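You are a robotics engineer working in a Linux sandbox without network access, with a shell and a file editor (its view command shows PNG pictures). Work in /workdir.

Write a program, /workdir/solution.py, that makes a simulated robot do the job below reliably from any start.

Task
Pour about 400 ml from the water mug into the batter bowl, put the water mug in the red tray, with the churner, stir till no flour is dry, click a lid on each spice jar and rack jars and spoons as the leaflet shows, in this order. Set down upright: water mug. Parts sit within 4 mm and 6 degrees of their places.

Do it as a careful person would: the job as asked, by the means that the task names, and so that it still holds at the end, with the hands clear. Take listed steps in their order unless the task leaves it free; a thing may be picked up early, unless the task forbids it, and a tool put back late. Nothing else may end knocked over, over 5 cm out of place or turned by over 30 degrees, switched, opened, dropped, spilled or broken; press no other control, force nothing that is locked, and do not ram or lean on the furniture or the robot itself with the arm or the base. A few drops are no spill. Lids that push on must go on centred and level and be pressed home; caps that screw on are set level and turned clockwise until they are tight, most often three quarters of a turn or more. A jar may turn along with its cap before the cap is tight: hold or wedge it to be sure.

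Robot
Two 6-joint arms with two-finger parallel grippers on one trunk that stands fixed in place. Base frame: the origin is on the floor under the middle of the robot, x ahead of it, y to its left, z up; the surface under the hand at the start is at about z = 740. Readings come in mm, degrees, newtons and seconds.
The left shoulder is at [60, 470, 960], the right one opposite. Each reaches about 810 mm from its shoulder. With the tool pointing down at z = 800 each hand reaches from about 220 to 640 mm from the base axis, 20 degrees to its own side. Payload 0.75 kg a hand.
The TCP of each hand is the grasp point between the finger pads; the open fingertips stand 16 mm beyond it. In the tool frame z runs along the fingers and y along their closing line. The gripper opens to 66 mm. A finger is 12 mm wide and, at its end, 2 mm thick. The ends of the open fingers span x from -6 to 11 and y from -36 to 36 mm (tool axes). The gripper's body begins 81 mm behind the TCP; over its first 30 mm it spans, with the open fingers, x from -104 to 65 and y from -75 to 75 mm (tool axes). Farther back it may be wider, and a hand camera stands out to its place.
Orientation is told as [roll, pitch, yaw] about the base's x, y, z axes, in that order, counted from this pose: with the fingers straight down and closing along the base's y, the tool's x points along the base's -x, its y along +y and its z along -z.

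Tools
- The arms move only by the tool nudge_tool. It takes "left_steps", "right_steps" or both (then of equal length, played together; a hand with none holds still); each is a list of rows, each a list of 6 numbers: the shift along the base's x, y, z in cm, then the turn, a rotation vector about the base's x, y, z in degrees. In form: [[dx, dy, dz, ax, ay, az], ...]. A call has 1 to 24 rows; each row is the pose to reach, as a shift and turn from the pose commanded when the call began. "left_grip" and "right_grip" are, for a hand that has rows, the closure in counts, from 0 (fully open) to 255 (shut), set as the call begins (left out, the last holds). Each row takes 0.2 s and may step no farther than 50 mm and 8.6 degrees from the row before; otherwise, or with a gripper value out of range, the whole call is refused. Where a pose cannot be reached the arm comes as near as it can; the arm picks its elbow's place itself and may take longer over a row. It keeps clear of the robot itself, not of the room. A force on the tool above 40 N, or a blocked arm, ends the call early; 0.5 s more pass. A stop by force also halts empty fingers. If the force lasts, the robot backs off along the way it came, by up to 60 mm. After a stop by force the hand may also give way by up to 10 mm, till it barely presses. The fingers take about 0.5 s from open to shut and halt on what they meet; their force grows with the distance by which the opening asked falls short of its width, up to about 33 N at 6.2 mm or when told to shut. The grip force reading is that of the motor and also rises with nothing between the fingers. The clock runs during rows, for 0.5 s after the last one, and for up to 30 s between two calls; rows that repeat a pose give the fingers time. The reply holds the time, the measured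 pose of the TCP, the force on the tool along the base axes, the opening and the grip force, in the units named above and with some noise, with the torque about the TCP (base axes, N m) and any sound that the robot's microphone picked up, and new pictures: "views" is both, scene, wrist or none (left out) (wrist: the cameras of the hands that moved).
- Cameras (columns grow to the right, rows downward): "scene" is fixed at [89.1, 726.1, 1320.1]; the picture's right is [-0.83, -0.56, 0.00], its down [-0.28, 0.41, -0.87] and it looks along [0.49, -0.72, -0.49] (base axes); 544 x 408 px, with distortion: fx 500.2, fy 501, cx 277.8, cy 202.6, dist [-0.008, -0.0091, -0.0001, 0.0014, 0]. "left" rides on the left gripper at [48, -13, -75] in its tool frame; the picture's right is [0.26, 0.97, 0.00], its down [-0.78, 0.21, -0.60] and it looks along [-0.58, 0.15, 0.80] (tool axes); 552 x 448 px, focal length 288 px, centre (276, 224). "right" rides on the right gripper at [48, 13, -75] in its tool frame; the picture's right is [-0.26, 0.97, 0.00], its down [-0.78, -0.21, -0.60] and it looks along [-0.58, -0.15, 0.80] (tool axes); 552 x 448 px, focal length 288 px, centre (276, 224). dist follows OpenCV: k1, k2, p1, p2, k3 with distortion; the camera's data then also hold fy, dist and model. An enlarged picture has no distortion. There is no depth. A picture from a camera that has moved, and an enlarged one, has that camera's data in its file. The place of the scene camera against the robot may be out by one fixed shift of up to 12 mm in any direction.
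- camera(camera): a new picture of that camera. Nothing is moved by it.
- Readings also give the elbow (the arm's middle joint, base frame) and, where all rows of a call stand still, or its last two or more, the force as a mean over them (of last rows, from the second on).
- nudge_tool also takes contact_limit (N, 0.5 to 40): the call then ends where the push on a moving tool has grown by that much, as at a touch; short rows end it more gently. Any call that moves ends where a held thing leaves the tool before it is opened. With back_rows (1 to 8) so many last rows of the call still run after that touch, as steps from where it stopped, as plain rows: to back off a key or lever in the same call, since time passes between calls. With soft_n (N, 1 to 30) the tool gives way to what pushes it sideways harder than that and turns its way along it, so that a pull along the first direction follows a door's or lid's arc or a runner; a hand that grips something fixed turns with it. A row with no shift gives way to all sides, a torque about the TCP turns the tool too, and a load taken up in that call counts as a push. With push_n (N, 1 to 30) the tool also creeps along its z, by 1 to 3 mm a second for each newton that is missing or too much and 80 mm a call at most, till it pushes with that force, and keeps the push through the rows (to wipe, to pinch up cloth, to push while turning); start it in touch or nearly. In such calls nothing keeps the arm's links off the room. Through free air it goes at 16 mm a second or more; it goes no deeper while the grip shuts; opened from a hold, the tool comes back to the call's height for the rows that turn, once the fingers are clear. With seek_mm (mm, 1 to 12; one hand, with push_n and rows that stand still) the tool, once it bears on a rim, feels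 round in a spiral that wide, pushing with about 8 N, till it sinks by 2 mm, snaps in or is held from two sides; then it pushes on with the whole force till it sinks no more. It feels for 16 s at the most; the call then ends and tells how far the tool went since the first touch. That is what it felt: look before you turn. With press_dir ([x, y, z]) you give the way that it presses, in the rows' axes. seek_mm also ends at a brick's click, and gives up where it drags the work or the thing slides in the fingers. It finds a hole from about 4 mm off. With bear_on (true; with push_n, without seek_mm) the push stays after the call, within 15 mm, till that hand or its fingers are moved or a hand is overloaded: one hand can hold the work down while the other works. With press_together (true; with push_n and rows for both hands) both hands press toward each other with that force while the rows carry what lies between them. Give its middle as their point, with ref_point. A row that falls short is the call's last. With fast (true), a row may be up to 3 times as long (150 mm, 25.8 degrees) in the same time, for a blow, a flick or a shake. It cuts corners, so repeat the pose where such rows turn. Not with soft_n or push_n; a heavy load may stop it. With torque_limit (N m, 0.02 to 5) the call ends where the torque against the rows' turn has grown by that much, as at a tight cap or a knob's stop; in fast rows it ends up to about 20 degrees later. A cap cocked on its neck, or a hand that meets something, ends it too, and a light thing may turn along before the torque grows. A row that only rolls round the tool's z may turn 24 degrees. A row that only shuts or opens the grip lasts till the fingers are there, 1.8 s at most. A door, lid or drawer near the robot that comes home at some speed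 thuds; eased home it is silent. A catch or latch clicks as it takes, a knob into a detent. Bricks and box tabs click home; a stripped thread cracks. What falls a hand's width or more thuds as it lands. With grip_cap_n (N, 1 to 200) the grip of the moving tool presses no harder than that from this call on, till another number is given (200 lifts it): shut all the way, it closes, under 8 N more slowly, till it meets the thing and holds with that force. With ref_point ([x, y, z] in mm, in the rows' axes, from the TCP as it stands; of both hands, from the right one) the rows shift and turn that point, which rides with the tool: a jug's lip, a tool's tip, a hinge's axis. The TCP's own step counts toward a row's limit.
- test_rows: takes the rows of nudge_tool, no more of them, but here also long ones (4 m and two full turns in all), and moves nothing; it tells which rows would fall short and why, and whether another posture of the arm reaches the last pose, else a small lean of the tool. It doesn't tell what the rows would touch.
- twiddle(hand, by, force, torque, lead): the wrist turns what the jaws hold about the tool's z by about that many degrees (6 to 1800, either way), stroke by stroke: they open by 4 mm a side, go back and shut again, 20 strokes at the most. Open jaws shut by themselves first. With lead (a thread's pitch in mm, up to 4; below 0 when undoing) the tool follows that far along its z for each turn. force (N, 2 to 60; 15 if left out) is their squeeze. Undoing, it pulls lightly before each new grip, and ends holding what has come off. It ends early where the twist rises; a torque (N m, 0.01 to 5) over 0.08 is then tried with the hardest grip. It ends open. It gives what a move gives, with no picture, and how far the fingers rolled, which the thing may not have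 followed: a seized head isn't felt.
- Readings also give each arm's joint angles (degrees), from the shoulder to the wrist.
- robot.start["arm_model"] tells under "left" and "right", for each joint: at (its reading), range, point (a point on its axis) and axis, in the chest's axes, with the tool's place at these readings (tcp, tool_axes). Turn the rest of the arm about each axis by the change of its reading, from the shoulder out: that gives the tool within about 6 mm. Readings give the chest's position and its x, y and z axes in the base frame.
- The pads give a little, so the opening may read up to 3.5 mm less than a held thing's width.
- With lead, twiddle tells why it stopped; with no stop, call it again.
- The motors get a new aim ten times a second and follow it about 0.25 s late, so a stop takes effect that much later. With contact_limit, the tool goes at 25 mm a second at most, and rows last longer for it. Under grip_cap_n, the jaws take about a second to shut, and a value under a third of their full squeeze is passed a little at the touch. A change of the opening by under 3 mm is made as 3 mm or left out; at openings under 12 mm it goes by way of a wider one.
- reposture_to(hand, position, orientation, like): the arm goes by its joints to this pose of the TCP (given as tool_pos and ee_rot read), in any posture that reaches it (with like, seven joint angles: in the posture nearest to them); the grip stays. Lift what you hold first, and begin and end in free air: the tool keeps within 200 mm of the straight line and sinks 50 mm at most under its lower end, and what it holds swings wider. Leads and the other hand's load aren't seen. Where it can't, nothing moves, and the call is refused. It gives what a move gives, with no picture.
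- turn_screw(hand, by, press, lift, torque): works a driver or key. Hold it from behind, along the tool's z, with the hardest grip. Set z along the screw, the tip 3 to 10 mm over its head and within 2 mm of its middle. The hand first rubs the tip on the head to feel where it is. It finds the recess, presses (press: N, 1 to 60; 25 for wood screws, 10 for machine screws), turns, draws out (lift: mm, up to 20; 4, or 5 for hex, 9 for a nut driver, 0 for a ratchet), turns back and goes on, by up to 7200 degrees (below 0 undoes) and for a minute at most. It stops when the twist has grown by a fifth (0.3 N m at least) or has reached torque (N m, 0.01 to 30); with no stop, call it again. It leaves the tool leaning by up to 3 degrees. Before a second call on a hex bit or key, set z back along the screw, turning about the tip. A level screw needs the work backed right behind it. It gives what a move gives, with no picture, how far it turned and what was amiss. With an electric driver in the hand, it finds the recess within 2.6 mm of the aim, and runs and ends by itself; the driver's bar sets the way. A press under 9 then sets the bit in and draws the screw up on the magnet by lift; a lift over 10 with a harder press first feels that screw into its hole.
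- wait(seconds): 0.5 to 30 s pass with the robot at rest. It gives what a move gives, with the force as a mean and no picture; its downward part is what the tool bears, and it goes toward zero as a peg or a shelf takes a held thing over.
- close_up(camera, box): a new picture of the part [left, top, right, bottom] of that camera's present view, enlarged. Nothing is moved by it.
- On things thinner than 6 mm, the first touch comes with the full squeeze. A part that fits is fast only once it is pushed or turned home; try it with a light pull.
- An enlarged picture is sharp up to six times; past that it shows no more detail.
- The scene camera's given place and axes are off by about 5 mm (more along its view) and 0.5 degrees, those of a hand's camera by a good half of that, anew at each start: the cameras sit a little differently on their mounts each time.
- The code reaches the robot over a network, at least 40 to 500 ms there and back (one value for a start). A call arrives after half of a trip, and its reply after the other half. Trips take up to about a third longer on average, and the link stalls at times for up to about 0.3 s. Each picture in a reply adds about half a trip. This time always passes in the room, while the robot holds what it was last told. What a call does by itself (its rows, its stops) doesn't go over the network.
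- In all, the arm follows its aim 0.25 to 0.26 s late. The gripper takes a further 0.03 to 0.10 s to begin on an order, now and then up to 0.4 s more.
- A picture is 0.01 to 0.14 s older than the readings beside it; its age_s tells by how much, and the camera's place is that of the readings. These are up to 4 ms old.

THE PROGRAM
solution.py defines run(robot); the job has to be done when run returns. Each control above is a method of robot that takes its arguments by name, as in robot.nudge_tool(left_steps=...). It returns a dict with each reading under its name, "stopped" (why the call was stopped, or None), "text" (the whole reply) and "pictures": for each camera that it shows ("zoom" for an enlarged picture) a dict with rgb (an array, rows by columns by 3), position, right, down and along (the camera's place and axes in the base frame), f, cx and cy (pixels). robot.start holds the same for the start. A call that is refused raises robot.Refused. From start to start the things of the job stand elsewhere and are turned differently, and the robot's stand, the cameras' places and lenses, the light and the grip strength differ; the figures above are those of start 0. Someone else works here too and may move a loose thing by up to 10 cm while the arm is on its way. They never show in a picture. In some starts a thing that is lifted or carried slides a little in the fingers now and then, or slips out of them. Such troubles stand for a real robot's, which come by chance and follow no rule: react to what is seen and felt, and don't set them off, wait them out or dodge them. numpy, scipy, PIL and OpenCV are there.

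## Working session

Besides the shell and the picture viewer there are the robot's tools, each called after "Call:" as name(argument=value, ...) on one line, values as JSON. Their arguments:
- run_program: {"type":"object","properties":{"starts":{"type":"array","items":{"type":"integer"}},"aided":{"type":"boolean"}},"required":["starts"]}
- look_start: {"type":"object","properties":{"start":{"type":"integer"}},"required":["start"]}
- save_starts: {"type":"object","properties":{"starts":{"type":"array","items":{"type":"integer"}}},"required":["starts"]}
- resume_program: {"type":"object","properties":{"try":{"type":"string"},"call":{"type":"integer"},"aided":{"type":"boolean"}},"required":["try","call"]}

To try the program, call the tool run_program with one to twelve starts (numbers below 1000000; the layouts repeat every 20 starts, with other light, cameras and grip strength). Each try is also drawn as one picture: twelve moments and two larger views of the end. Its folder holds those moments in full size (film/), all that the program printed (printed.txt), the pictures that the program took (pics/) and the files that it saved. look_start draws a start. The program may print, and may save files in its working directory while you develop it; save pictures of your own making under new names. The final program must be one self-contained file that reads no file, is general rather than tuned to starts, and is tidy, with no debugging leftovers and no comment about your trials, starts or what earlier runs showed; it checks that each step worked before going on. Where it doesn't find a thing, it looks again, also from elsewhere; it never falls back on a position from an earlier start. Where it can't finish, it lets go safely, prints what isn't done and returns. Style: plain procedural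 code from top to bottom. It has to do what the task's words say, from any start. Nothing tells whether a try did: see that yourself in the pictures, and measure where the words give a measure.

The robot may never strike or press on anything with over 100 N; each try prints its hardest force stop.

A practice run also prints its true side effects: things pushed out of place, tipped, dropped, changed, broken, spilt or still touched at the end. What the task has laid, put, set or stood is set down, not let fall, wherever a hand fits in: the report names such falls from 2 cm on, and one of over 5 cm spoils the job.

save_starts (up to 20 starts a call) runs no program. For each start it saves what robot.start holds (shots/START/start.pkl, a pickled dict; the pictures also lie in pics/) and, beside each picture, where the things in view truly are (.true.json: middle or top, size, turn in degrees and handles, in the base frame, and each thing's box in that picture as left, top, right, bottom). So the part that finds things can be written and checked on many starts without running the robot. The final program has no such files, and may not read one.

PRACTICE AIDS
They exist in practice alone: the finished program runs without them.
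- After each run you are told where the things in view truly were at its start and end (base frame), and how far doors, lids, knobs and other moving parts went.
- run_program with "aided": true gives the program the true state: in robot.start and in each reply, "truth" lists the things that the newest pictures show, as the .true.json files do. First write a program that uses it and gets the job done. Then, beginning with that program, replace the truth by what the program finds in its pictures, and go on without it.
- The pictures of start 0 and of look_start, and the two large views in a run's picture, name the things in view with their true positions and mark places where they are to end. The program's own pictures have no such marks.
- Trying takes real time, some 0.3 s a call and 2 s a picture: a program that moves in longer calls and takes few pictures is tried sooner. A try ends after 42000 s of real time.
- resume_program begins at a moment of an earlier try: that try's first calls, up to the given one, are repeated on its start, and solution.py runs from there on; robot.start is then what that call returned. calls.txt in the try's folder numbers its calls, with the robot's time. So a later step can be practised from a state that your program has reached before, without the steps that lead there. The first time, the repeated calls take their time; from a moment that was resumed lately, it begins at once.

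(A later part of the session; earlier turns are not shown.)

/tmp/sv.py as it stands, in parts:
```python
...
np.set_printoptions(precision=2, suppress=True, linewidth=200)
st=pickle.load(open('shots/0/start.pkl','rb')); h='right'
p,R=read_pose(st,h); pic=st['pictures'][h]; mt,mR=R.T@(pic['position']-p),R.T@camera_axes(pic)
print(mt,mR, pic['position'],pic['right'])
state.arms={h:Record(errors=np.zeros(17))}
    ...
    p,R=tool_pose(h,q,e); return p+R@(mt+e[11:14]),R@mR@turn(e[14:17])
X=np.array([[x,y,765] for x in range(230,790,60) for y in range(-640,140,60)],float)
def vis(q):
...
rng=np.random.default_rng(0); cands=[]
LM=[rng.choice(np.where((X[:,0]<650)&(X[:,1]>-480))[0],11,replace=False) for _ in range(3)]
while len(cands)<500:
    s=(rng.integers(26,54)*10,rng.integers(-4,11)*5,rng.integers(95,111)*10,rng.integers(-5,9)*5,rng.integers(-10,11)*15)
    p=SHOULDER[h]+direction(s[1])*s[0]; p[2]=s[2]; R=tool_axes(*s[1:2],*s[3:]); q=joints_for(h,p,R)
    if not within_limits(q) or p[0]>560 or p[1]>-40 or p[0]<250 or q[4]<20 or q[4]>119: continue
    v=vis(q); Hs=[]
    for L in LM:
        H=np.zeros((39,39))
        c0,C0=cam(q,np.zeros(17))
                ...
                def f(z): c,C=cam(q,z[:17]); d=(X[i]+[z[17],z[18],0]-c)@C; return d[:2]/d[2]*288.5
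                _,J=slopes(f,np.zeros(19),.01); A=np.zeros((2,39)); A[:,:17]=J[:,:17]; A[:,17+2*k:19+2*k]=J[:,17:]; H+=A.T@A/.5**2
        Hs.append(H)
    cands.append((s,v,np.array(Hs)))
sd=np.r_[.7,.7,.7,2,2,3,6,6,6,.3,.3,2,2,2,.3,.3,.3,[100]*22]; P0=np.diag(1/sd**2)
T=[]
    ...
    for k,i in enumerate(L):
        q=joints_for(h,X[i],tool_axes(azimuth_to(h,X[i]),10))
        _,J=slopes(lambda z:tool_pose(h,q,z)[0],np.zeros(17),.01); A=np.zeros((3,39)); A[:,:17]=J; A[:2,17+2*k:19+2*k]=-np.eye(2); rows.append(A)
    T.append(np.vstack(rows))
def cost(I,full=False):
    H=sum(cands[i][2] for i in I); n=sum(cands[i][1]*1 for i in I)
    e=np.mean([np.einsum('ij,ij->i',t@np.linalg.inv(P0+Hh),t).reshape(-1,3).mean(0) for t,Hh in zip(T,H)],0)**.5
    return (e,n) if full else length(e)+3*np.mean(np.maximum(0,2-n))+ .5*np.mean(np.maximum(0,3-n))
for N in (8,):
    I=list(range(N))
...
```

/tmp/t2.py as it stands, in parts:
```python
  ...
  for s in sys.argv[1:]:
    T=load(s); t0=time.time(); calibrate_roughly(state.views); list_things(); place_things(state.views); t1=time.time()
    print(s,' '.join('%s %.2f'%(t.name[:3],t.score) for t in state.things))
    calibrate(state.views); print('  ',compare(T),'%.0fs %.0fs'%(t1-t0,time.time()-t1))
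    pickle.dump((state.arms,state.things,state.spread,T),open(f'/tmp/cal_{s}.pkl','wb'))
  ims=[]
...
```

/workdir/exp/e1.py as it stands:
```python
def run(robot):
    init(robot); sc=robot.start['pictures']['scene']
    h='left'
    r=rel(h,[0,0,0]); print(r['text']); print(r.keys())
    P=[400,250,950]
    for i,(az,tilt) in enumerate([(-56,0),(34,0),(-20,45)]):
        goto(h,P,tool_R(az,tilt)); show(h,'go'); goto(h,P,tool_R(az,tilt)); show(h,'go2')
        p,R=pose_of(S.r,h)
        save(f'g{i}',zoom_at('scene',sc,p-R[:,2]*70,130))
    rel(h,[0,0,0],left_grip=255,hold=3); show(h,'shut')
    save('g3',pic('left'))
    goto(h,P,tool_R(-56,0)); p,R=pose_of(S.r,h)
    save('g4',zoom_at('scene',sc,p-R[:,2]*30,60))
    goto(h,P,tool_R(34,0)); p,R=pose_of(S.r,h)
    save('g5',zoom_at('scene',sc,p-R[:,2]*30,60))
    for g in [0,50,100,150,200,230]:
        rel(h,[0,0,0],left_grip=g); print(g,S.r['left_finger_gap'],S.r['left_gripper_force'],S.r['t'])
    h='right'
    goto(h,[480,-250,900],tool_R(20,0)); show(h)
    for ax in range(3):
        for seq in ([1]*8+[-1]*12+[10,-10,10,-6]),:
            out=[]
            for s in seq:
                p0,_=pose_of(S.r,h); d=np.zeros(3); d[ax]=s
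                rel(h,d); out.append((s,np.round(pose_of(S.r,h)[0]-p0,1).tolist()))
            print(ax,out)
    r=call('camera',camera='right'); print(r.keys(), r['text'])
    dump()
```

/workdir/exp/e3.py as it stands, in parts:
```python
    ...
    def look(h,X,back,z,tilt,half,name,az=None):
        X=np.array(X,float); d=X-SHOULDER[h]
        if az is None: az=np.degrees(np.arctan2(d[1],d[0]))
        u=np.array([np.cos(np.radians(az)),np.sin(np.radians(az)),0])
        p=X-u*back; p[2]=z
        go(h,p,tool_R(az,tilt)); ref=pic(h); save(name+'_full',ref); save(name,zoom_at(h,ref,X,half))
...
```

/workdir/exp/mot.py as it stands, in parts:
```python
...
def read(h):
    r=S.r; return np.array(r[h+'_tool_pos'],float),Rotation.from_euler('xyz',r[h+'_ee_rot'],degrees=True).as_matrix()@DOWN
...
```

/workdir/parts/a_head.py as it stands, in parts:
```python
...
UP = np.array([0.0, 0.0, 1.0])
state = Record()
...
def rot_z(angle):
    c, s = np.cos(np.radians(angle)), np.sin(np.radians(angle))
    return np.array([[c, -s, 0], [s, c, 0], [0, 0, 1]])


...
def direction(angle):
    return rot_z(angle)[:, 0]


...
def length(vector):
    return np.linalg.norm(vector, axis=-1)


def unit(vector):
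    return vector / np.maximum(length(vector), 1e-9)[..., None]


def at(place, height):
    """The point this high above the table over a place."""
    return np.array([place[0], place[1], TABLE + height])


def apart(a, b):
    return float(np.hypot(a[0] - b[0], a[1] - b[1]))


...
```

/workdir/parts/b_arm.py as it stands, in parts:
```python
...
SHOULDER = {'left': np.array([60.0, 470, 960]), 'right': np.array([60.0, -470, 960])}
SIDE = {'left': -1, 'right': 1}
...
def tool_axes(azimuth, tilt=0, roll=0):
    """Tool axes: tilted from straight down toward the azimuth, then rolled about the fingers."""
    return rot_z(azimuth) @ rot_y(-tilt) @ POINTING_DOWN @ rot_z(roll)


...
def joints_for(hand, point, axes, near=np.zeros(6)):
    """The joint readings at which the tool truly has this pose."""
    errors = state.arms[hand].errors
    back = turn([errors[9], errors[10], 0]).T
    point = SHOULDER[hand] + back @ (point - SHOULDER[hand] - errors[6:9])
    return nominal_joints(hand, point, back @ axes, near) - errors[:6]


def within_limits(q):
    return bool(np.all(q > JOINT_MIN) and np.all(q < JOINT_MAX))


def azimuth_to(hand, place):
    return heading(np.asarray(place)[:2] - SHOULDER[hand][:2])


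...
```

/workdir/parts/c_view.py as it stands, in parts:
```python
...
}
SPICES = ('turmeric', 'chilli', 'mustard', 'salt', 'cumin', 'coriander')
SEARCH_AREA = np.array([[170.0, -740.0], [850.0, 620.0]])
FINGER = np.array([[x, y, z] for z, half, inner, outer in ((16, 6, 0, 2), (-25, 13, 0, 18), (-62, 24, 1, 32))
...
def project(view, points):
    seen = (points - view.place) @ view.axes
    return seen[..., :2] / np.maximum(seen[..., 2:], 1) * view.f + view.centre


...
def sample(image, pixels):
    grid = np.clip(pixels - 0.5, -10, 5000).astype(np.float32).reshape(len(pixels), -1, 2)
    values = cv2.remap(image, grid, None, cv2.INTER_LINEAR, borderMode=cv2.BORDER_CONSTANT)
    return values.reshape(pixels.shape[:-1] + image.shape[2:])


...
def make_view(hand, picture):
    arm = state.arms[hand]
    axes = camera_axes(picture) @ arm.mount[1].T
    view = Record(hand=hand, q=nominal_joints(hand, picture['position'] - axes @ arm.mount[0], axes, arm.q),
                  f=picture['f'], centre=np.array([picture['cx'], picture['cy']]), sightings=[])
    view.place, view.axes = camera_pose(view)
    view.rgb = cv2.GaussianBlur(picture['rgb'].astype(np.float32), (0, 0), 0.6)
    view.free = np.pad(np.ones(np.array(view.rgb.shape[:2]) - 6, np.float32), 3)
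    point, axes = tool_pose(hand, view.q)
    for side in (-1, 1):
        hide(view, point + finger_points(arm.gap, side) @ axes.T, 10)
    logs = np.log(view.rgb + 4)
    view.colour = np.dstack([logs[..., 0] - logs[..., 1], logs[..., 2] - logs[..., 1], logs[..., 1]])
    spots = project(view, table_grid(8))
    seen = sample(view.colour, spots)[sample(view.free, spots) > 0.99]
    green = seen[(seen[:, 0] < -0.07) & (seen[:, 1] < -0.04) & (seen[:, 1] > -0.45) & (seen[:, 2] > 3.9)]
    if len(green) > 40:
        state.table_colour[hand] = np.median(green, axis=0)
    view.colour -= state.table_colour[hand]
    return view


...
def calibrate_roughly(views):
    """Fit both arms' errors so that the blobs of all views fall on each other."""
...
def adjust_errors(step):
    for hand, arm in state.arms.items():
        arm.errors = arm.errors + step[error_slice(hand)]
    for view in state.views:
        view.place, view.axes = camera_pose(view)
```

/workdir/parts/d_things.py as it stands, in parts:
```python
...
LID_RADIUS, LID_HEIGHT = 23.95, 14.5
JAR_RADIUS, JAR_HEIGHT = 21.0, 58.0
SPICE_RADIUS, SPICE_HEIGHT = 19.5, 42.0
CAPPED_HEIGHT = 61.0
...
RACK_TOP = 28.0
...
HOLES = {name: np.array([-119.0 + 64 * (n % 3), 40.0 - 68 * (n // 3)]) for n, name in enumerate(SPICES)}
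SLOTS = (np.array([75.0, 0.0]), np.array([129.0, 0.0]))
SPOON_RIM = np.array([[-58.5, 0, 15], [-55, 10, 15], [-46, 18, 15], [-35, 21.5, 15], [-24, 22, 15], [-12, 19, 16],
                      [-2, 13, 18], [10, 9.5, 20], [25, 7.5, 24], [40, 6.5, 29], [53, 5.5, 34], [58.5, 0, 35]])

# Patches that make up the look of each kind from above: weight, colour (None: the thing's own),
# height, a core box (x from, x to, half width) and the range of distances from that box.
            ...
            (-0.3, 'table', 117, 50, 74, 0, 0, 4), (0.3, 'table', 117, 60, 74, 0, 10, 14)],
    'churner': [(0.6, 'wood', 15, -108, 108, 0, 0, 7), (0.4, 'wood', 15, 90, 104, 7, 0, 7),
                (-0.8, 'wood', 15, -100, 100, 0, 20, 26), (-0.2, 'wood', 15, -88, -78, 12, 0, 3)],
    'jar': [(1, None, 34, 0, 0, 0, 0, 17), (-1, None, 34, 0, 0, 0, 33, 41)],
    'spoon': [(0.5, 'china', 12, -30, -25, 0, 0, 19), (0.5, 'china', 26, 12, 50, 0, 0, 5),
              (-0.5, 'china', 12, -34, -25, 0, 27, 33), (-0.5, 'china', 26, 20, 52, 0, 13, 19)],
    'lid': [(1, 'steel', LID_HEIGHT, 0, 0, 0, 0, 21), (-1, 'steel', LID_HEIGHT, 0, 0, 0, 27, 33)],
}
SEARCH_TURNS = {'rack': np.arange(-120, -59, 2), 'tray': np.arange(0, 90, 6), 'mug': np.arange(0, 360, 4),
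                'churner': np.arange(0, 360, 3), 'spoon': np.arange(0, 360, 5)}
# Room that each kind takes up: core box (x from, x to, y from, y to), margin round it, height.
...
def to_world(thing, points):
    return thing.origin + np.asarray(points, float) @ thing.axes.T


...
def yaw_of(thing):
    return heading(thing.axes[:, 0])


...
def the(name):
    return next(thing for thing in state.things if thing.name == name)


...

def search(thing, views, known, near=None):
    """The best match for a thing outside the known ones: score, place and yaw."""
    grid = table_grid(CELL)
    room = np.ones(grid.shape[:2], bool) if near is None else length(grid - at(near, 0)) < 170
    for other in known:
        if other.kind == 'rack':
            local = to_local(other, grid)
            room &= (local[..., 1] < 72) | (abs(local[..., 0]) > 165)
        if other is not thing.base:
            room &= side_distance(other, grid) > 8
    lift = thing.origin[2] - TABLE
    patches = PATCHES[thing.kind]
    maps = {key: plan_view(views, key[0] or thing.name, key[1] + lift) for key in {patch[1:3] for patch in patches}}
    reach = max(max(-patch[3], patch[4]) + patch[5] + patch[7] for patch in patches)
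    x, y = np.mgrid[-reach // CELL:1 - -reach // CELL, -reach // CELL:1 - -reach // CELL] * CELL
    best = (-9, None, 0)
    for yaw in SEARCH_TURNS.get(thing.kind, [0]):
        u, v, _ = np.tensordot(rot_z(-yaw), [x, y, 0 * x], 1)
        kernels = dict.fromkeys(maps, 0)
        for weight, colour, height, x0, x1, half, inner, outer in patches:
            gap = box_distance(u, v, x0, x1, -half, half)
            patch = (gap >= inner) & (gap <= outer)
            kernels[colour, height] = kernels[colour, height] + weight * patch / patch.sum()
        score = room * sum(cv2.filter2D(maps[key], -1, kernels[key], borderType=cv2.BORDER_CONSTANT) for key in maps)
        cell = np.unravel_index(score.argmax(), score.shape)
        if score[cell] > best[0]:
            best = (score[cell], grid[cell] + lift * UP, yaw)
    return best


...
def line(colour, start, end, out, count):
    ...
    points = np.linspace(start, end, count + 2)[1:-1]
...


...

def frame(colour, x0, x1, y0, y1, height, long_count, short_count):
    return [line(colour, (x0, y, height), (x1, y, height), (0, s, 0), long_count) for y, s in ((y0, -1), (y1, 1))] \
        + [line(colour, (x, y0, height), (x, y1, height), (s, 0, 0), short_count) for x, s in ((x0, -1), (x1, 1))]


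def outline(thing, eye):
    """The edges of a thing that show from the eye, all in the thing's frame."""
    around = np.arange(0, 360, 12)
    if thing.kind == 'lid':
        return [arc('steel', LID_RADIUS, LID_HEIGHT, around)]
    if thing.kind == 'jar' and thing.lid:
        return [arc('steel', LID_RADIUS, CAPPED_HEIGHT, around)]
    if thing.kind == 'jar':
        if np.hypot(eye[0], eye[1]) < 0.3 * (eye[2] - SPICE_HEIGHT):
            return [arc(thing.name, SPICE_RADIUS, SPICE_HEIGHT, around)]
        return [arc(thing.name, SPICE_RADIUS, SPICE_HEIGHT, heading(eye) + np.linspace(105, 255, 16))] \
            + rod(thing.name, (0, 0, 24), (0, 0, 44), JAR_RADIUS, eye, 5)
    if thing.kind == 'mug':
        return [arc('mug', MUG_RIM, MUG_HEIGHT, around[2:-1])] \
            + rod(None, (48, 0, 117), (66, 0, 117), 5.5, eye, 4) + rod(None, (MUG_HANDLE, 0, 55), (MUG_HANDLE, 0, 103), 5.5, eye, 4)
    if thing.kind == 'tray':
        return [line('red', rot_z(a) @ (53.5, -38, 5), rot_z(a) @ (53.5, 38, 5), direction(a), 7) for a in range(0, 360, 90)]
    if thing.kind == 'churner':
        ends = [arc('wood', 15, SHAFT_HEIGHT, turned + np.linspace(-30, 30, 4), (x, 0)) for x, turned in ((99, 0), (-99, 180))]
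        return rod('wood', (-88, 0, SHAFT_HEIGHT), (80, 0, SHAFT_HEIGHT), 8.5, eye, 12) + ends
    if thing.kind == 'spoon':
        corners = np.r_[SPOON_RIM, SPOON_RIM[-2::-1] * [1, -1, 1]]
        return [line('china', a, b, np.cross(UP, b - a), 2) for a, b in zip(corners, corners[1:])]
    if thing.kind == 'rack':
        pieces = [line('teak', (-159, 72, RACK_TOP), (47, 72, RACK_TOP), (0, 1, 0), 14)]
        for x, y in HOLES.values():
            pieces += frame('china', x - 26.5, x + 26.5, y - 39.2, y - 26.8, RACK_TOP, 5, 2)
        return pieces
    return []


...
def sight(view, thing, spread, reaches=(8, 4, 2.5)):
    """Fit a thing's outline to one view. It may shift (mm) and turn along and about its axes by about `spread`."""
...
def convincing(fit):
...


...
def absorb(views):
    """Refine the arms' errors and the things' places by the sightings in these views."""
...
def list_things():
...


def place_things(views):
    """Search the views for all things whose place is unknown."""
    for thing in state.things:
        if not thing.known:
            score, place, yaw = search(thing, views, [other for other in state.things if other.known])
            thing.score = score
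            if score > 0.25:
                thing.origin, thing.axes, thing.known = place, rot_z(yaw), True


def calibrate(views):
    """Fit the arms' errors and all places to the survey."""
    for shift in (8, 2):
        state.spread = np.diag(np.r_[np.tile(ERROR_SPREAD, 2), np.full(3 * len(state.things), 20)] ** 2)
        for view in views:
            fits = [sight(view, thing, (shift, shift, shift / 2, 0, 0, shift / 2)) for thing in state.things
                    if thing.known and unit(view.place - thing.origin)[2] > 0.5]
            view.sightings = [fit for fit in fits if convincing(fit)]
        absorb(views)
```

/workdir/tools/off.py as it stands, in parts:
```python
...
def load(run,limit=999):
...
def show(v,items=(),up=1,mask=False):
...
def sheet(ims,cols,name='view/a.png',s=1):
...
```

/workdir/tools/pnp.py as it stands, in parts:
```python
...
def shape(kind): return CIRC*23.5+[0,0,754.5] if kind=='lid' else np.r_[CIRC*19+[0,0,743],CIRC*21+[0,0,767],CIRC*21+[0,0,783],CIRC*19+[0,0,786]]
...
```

```bash
cd /workdir; python - <<'EOF'
s=open('/tmp/sv.py').read()
s=s.replace("h='right'","h='left'").replace("range(-640,140,60)","range(-260,540,60)").replace("np.where((X[:,0]<650)&(X[:,1]>-480))[0],11","np.where((X[:,0]<560)&(X[:,1]<230))[0],7")
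s=s.replace("rng.integers(-4,11)*5,rng.integers(95,111)*10","-rng.integers(0,14)*5,rng.integers(97,111)*10").replace("p[1]>-40","p[1]<0").replace("zeros((39,39))","zeros((31,31))").replace("zeros((2,39))","zeros((2,31))").replace("zeros((3,39))","zeros((3,31))").replace("[100]*22","[100]*14").replace("for N in (8,)","for N in (9,)")
s=s.replace("        q=joints_for(h,X[i],tool_axes(azimuth_to(h,X[i]),10))","        if apart(X[i],SHOULDER[h])>620: continue\n        q=joints_for(h,X[i],tool_axes(azimuth_to(h,X[i]),10))").replace("+3*np.mean(np.maximum(0,2-n))+ .5*np.mean(np.maximum(0,3-n))","+3*np.mean(np.maximum(0,2-n)*(X[:,1]>0))+ 1*np.mean(np.maximum(0,3-n)*(X[:,1]>0)*(X[:,1]<450))").replace("print(mt,mR, pic['position'],pic['right'])","")
open('/tmp/sv2.py','w').write(s)
s=open('parts/d_things.py').read()
s=s.replace("""[(0.6, 'wood', 15, -108, 108, 0, 0, 7), (0.4, 'wood', 15, 90, 104, 7, 0, 7),
                (-0.8, 'wood', 15, -100, 100, 0, 20, 26), (-0.2, 'wood', 15, -88, -78, 12, 0, 3)]""","""[(1, 'wood', 15, -108, 108, 0, 0, 6), (-1, 'wood', 15, -100, 100, 0, 20, 26),
                (0.3, 'wood', 15, 86, 94, 13, 0, 1), (-0.3, 'wood', 15, -94, -86, 13, 0, 1)]""")
s=s.replace("rot_z(a) @ (53.5, -38, 5), rot_z(a) @ (53.5, 38, 5)","rot_z(a) @ (55.5, -38, 6), rot_z(a) @ (55.5, 38, 6)")
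s=s.replace("SPICE_RADIUS, SPICE_HEIGHT = 19.5, 42.0","SPICE_RADIUS, SPICE_HEIGHT = 19.0, 42.7").replace("(0, 0, 24), (0, 0, 44), JAR_RADIUS, eye, 5)","(0, 0, 24), (0, 0, 38), JAR_RADIUS, eye, 4)")
s=s.replace("RACK_TOP, 5, 2)","RACK_TOP, 5, 2)").replace("np.cross(UP, b - a), 2)","unit(np.cross(UP, b - a)), 2)").replace("SHAFT_HEIGHT), 8.5,","SHAFT_HEIGHT), 8.0,")
a=s.index('def frame('); b=s.index('def outline')
s=s[:a]+s[b:]
s=s.replace("""            pieces += frame('china', x - 26.5, x + 26.5, y - 39.2, y - 26.8, RACK_TOP, 5, 2)
""","""            a, b, c, d = np.array([x, y - 33, RACK_TOP]) + np.array([[-1, -1, 0], [1, -1, 0], [1, 1, 0], [-1, 1, 0]]) * LABEL
            pieces += [line('china', a, b, (0, -1, 0), 5), line('china', b, c, (1, 0, 0), 3), line('china', c, d, (0, 1, 0), 5)]
""").replace("SLOTS = (","LABEL = np.array([26.4, 6.1, 0])\nSLOTS = (")
a=s.index('SPOON_RIM = '); b=s.index('# Patches')
s=s[:a]+"""SPOON_RIM = np.array([[-59, 0, 13.5], [-56, 11, 14.3], [-46.5, 19, 14.3], [-35, 22.5, 14.3], [-24, 23, 14.2], [-12, 20, 15.5],
                      [-2, 14, 18], [10, 10.7, 22.5], [25, 8.8, 26.7], [40, 7.7, 30], [54, 6.7, 33.3], [60, 0, 34]])

"""+s[b:]
s=s.replace("def search(thing, views, known, near=None):","def search(thing, views, known, ruled_out):").replace("    room = np.ones(grid.shape[:2], bool) if near is None else length(grid - at(near, 0)) < 170\n","    room = np.ones(grid.shape[:2], bool)\n    for place in ruled_out:\n        room &= length(grid - at(place, 0)) > 30\n")
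a=s.index('def place_things'); b=s.index('def calibrate(')
s=s[:a]+'''def sightings_of(thing, views, shift):
    fits = [sight(view, thing, (shift, shift, shift / 2, 0, 0, shift / 2)) for view in views
            if unit(view.place - thing.origin)[2] > 0.5]
    return [fit for fit in fits if convincing(fit)]


def place_things(views):
    """Search the views for all things whose place is unknown."""
    for thing in state.things:
        ruled_out = []
        while not thing.known and len(ruled_out) < 3:
            score, place, yaw = search(thing, views, [other for other in state.things if other.known], ruled_out)
            thing.score = score
            if score < 0.22:
                break
            trial = Record(**{**vars(thing), 'origin': place, 'axes': rot_z(yaw)})
            if thing.kind == 'bowl' or sightings_of(trial, views, 8):
                thing.origin, thing.axes, thing.known = trial.origin, trial.axes, True
            ruled_out.append(place)


def calibrate(views):
    """Find all things in the survey and fit the arms' errors and the places to it."""
    calibrate_roughly(views)
    for _ in range(2):
        list_things()
        place_things(views)
        for shift in (8, 2):
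            state.spread = np.diag(np.r_[np.tile(ERROR_SPREAD, 2), np.full(3 * len(state.things), 20)] ** 2)
            for view in views:
                view.sightings = [fit for thing in state.things if thing.known for fit in sightings_of(thing, [view], shift)]
            absorb(views)

'''
open('parts/d_things.py','w').write(s)
s=open('/tmp/t2.py').read()
s=s.replace("calibrate_roughly(state.views); list_things(); place_things(state.views); t1=time.time()","calibrate(state.views); t1=time.time()").replace("    calibrate(state.views); print","    print").replace("""print(s,' '.join('%s %.2f'%(t.name[:3],t.score) for t in state.things))""","""print(s,' '.join('%s %.2f/%d%s'%(t.name[:3],t.score,sum(f.thing is t for v in state.views for f in v.sightings),'' if t.known else '!!') for t in state.things))""")
open('tools/t2.py','w').write(s)
EOF
python /tmp/sv2.py > /tmp/o1 & python tools/t2.py 009_start{4,8,9,5} > /tmp/o2; wait; cat /tmp/o1 /tmp/o2
```

```text
9 [0.65 0.7  1.25]
[(510, -55, 1100, 10, -150), (370, -35, 1000, 30, -135), (450, -50, 970, 10, -135), (490, -65, 1010, 35, -105), (460, -15, 1070, 35, 0), (270, -15, 1040, 20, 30), (430, -35, 990, -25, 60), (450, -15, 970, 40, 105), (500, 0, 1040, 30, 150)]
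[[1 2 2 3 4 3 2 2 1 0 0 0 0 0]
 [2 2 2 3 4 2 2 2 2 0 0 0 0 0]
 [2 2 2 3 4 3 3 3 3 0 0 0 0 0]
 [2 2 2 3 5 5 5 4 3 2 0 0 0 0]
 [2 2 2 4 4 5 6 5 3 3 1 0 1 1]
 [3 3 4 7 5 5 4 5 4 3 2 2 1 1]
 [2 2 4 5 7 6 6 4 4 4 2 2 2 0]
 [2 2 3 4 6 6 6 5 4 4 2 2 1 0]
 [2 2 3 3 3 5 5 4 3 4 2 1 0 0]
 [2 2 2 2 1 2 2 2 3 3 3 1 0 0]]
009_start4 rac 0.46/8 tra 0.81/4 bow 0.67/0 mug 0.99/5 chu 0.55/6 tur 0.72/5 chi 0.87/4 mus 0.78/6 sal 0.83/5 cum 0.70/3 cor 0.65/7 spo 0.75/6 spo 0.75/7 lid 0.85/8 lid 0.84/8 lid 0.83/5 lid 0.69/5 lid 0.69/6 lid 0.59/8
   gauge [-4.  2.] 0.3 scale 1.0013 mug:2.6/2.3 bowl:3.6 tray:0.9/1.0 churner:2.7/0.9 rack:0.8/-0.3 jar:0.2,1.2,2.2,1.1,0.6,0.9 spoon:1.4/1.5,0.2/1.2 lid:0.7,0.7,0.5,0.4 25s 0s
009_start8 rac 0.34/8 tra 0.65/3 bow 0.66/0 mug 0.91/3 chu 0.48/5 tur 0.53/5 chi 0.81/6 mus 0.55/1 sal 0.74/8 cum 0.84/7 cor 0.71/5 spo 0.66/6 spo 0.62/7 lid 0.88/5 lid 0.84/4 lid 0.83/5 lid 0.66/8 lid 0.38/0!! lid 0.38/0!!
   gauge [ 6. -1.] -0.5 scale 1.0034 mug:1.5/0.7 bowl:2.9 tray:3.8/0.3 churner:18.3/0.2 rack:1.5/-0.1 jar:1.0,0.3,2.9,0.8,0.5,0.8 spoon:2.5/-0.5,2.0/-0.9 lid:0.7,0.5,84.0 26s 0s
009_start9 rac 0.44/7 tra 0.67/2 bow 0.64/0 mug 0.94/4 chu 0.53/6 tur 0.83/4 chi 0.59/6 mus 0.74/3 sal 0.80/6 cum 0.77/2 cor 0.61/8 spo 0.74/7 spo 0.70/4 lid 0.88/5 lid 0.85/5 lid 0.83/7 lid 0.81/7 lid 0.69/7 lid 0.61/7
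   gauge [-6. -7.] -0.7 scale 1.0033 mug:1.7/0.3 bowl:2.5 tray:5.0/-0.4 churner:6.0/-178.9 rack:0.9/-0.3 jar:0.2,2.1,1.9,0.4,0.1,0.2 spoon:0.4/2.4,0.8/1.3 lid:0.6,0.4,0.6 23s 0s
009_start5 rac 0.42/6 tra 0.61/5 bow 0.60/0 mug 0.88/4 chu 0.57/7 tur 0.69/5 chi 0.76/4 mus 0.72/6 sal 0.78/5 cum 0.79/6 cor 0.80/8 spo 0.72/6 spo 0.68/3 lid 0.87/4 lid 0.85/5 lid 0.84/7 lid 0.83/7 lid 0.69/6 lid 0.63/9
   gauge [-0. -2.] -0.1 scale 1.0016 mug:1.6/0.4 bowl:3.0 tray:0.4/1.2 churner:9.2/-179.5 rack:0.3/0.2 jar:0.4,0.5,1.6,0.8,0.5,0.6 spoon:0.9/1.8,0.3/1.1 lid:0.5,0.1,0.4 21s 0s
```

```bash
cd /workdir; cat > /tmp/t6.py <<'EOF'
exec(open('tools/off.py').read())
def ortho(views,o,yaw,w,h,res):
    g=o+np.arange(-w,w,res)[None,:,None]*direction(yaw)-np.arange(-h,h,res)[:,None,None]*direction(yaw+90); A=0;N=1e-3
    for v in views:
        u=project(v,g); wt=(sample(v.free,u)*np.clip(2.5*unit(v.place-g)[...,2]-1,0,1))[...,None]; A=A+wt*sample(v.rgb,u); N=N+wt
    return (255*(np.clip(A/N,0,255)/255)**.8).astype(np.uint8)[...,::-1].copy()
if __name__=='__main__':
  ims=[]
  for s in (5,8,9):
    load(f'009_start{s}'); state.arms,state.things,state.spread,T=pickle.load(open(f'/tmp/cal_009_start{s}.pkl','rb')); adjust_errors(np.zeros(34))
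    t=the('churner'); ims.append(ortho(state.views,t.origin+15*UP,yaw_of(t),130,50,.5))
    if s==8: big=ortho(state.views,at((480,-80),14),-90,700,400,1.35); vs=[show(state.views[i]) for i in (8,)]
  sheet([np.vstack(ims),big],2)
EOF
python /tmp/t6.py
```

```text
(no output)
```

View /workdir/view/a.png

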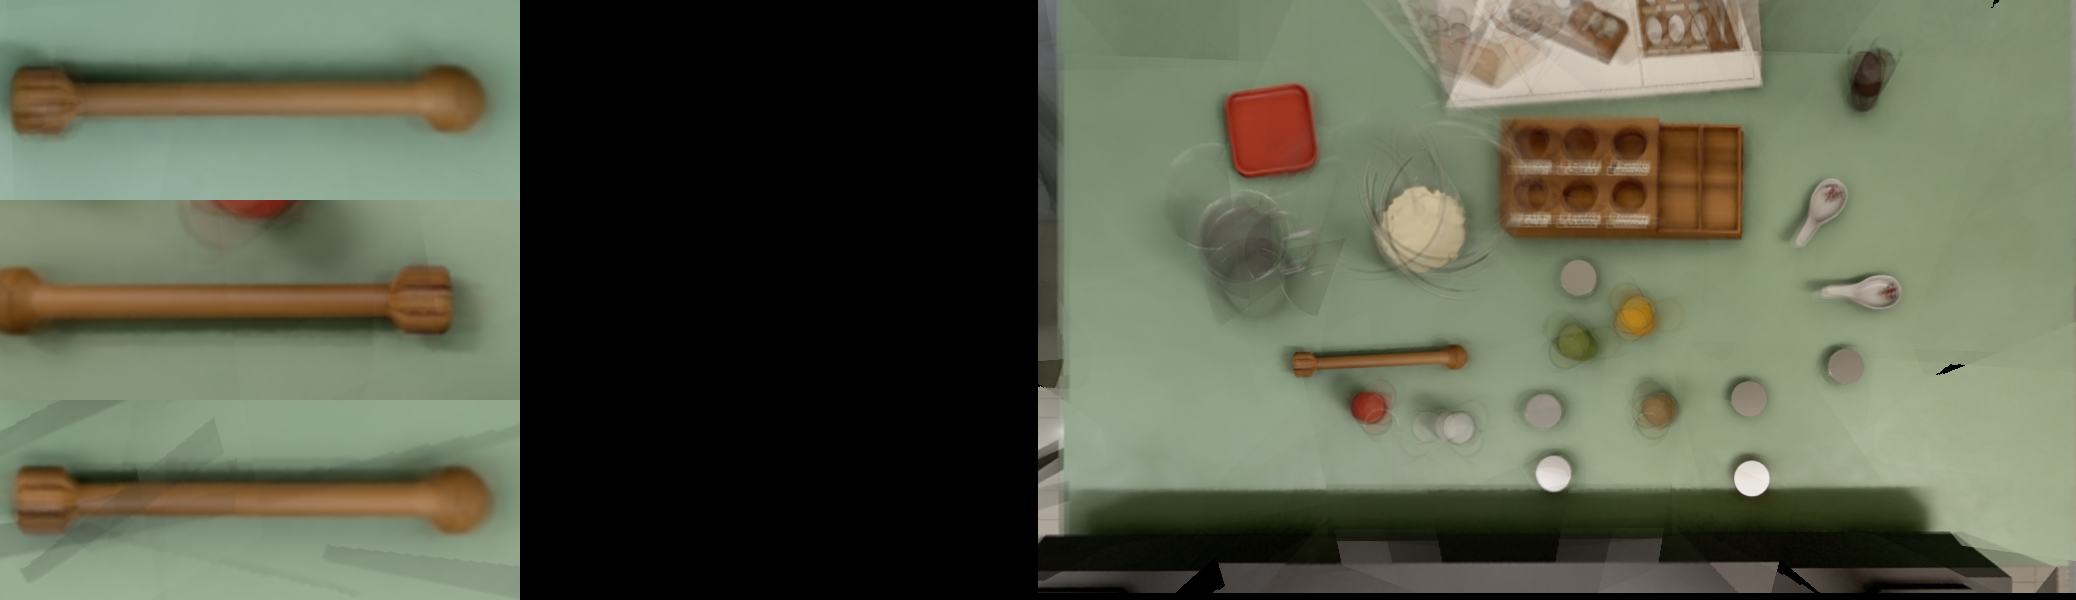

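```bash
cd /workdir; python - <<'EOF'
s=open('parts/c_view.py').read()
s=s.replace("""    view.colour -= state.table_colour[hand]
""","""    view.colour -= state.table_colour[hand]
    view.colour[view.rgb.min(2) > 225] = GLINT
""").replace("SPICES = (","GLINT = (0.19, 0.12, 0.3)\nSPICES = (",1).replace("[[170.0, -740.0]","[[180.0, -740.0]")
open('parts/c_view.py','w').write(s)
s=open('parts/d_things.py').read()
a=s.index("    'churner': [(1, 'wood'"); b=s.index("    'jar': [(1, None")
s=s[:a]+"""    'churner': [(0.8, 'wood', 15, -80, 80, 0, 0, 6), (-0.8, 'wood', 15, -100, 100, 0, 20, 26)]
    + [patch for x in (-99, 99) for patch in ((-0.3, 'table', 15, x, x, 0, 0, 14), (0.3, 'table', 15, x, x, 0, 19, 24))],
"""+s[b:]
s=s.replace("'churner': np.arange(0, 360, 3)","'churner': np.arange(0, 180, 2)")
s=s.replace("(-1, 'steel', LID_HEIGHT, 0, 0, 0, 27, 33)]","(-1, 'steel', LID_HEIGHT, 0, 0, 0, 27, 33),\n            (-0.2, 'table', LID_HEIGHT, 0, 0, 0, 0, 21), (0.2, 'table', LID_HEIGHT, 0, 0, 0, 27, 33)]")
s=s.replace("def place_things(","""def head_first(churner, views):
    \"\"\"The churner's axes with x toward its head, the end that is fluted.\"\"\"
    roughness = {}
    for end in (1, -1):
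        patch = to_world(churner, [[(end * x, y, 26) for y in np.linspace(-9, 9, 19)] for x in (96, 100, 104)])
        looks = [sample(view.colour, project(view, patch))[..., 2].mean(0) for view in views
                 if sample(view.free, project(view, patch)).min() > 0.99 and unit(view.place - patch[1, 9])[2] > 0.7]
        roughness[end] = np.mean([abs(np.diff(look[::2], 2)).mean() for look in looks] or [np.nan])
    churner.rough = roughness
    return churner.axes @ rot_z(180 if roughness[-1] > roughness[1] else 0)


def place_things(""")
s=s.replace("""                thing.origin, thing.axes, thing.known = trial.origin, trial.axes, True
""","""                thing.origin, thing.known = trial.origin, True
                thing.axes = head_first(trial, views) if thing.kind == 'churner' else trial.axes
                thing.rough = getattr(trial, 'rough', 0)
""")
open('parts/d_things.py','w').write(s)
s=open('tools/t2.py').read()
s=s.replace("    pickle.dump","    print(the('churner').rough)\n    pickle.dump")
open('tools/t2.py','w').write(s)
EOF
python tools/t2.py 009_start{1,2,3,13} > /tmp/o1 & python tools/t2.py 009_start{4,8,9,5} > /tmp/o2; wait; cat /tmp/o1 /tmp/o2 | grep -v '^009' | sed 's/np.float32//g' | cut -c1-110; grep -h '!!' /tmp/o1 /tmp/o2
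cat > /tmp/t7.py <<'EOF'
exec(open('tools/off.py').read())
state.arms={h:Record(errors=np.zeros(17)) for h in SIDE}
for s in range(20):
    T=[t for c in ('scene','left','right') for t in (lambda j:j if isinstance(j,list) else j['things'])(json.load(open(f'shots/{s}/pics/000_{c}.true.json')))]
    r=[t for t in T if 'rack' in t['name']][0]; out=[]
    for n in ('turmeric','chilli','mustard','salt'):
        P=at(r['centre'],62)+rot_z(r['yaw'])@np.r_[HOLES[n],0]; o=[]
        for h in SIDE:
            az=azimuth_to(h,P); t=next((t for t in range(0,91) if all(within_limits(joints_for(h,P+dz*UP-8*tool_axes(az,t)[:,2],tool_axes(az,t))) for dz in (0,30))),99); o.append('%d/%2d'%(apart(P,SHOULDER[h]),t))
        out.append(' '.join(o[(n not in('turmeric','salt')):]))
    print(s,' | '.join(out))
EOF
python - <<'EOF'
import json; j=json.load(open('/workdir/shots/0/pics/000_scene.true.json')); print(type(j), list(j)[:5] if isinstance(j,dict) else '')
EOF
python /tmp/t7.py
```

```text
   gauge [2. 4.] -0.0 scale 1.0006 mug:1.7/0.6 bowl:3.0 tray:4.5/0.4 churner:9.8/0.8 rack:0.6/0.3 jar:0.2,0.4,
{1: (0.10246382), -1: (0.044602558)}
   gauge [-5. -2.] -0.2 scale 1.0001 mug:2.5/0.8 bowl:4.2 tray:2.7/0.2 churner:9.3/1.0 rack:1.3/-0.5 jar:0.6,0
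{1: (0.20050456), -1: (0.02429037)}
   gauge [-2.  2.] 0.3 scale 0.9995 mug:1.3/0.1 bowl:8.6 tray:3.4/0.3 churner:3.4/1.1 rack:0.7/0.4 jar:0.4,0.9
{1: (0.51676154), -1: (0.032438125)}
   gauge [ 0. -6.] -0.7 scale 1.0025 mug:0.9/-1.8 bowl:3.5 tray:2.6/0.8 churner:8.4/0.7 rack:0.4/-0.3 jar:0.2,
{1: (0.23630245), -1: (0.022827215)}
   gauge [-4.  3.] 0.4 scale 1.0017 mug:2.7/2.4 bowl:1.5 tray:0.8/1.1 churner:2.2/0.9 rack:0.7/-0.3 jar:0.2,1.
{1: (0.79376864), -1: (0.02908263)}
   gauge [ 6. -2.] -0.4 scale 1.0034 mug:1.7/1.1 bowl:3.5 tray:3.6/0.6 churner:8.7/0.3 rack:1.4/-0.0 jar:0.8,0
{1: (0.36572045), -1: (0.033478178)}
   gauge [-6. -6.] -0.7 scale 1.0034 mug:2.1/-2.3 bowl:2.2 tray:4.7/-0.4 churner:6.1/1.2 rack:0.8/-0.3 jar:0.2
{1: (0.6894589), -1: (0.031376727)}
   gauge [-1. -2.] -0.1 scale 1.0014 mug:1.7/0.5 bowl:3.2 tray:0.3/1.0 churner:9.2/0.3 rack:0.3/0.2 jar:0.5,0.
{1: (0.40312767), -1: (0.02730782)}
<class 'dict'> ['time_s', 'things']
0 855/99 788/99 | 754/59 | 725/40 | 801/99 732/43
1 852/99 701/31 | 671/21 | 646/14 | 804/99 644/13
2 889/99 770/99 | 744/50 | 723/39 | 840/99 710/34
3 749/53 787/99 | 750/54 | 717/37 | 697/29 735/44
4 815/99 751/55 | 714/35 | 680/24 | 761/99 698/30
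5 872/99 718/37 | 685/26 | 657/17 | 820/99 662/19
6 815/99 787/99 | 753/57 | 722/39 | 762/99 732/43
7 800/99 726/41 | 692/28 | 662/19 | 750/54 671/21
8 815/99 749/53 | 714/36 | 684/25 | 764/99 694/28
9 807/99 735/44 | 703/31 | 676/23 | 759/99 678/23
10 831/99 690/27 | 662/18 | 638/11 | 786/99 632/10
11 752/56 788/99 | 749/53 | 713/35 | 698/30 736/45
12 793/99 779/99 | 743/49 | 710/34 | 740/47 726/41
13 809/99 758/99 | 726/40 | 698/30 | 760/99 702/31
14 810/99 722/39 | 690/27 | 662/18 | 762/99 665/19
15 727/41 786/99 | 744/49 | 705/32 | 671/21 738/46
16 903/99 697/29 | 665/19 | 638/12 | 851/99 640/12
17 797/99 727/41 | 691/28 | 659/18 | 746/51 674/22
18 814/99 736/45 | 707/33 | 682/25 | 767/99 677/23
19 846/99 778/99 | 753/57 | 732/43 | 799/99 718/37
```

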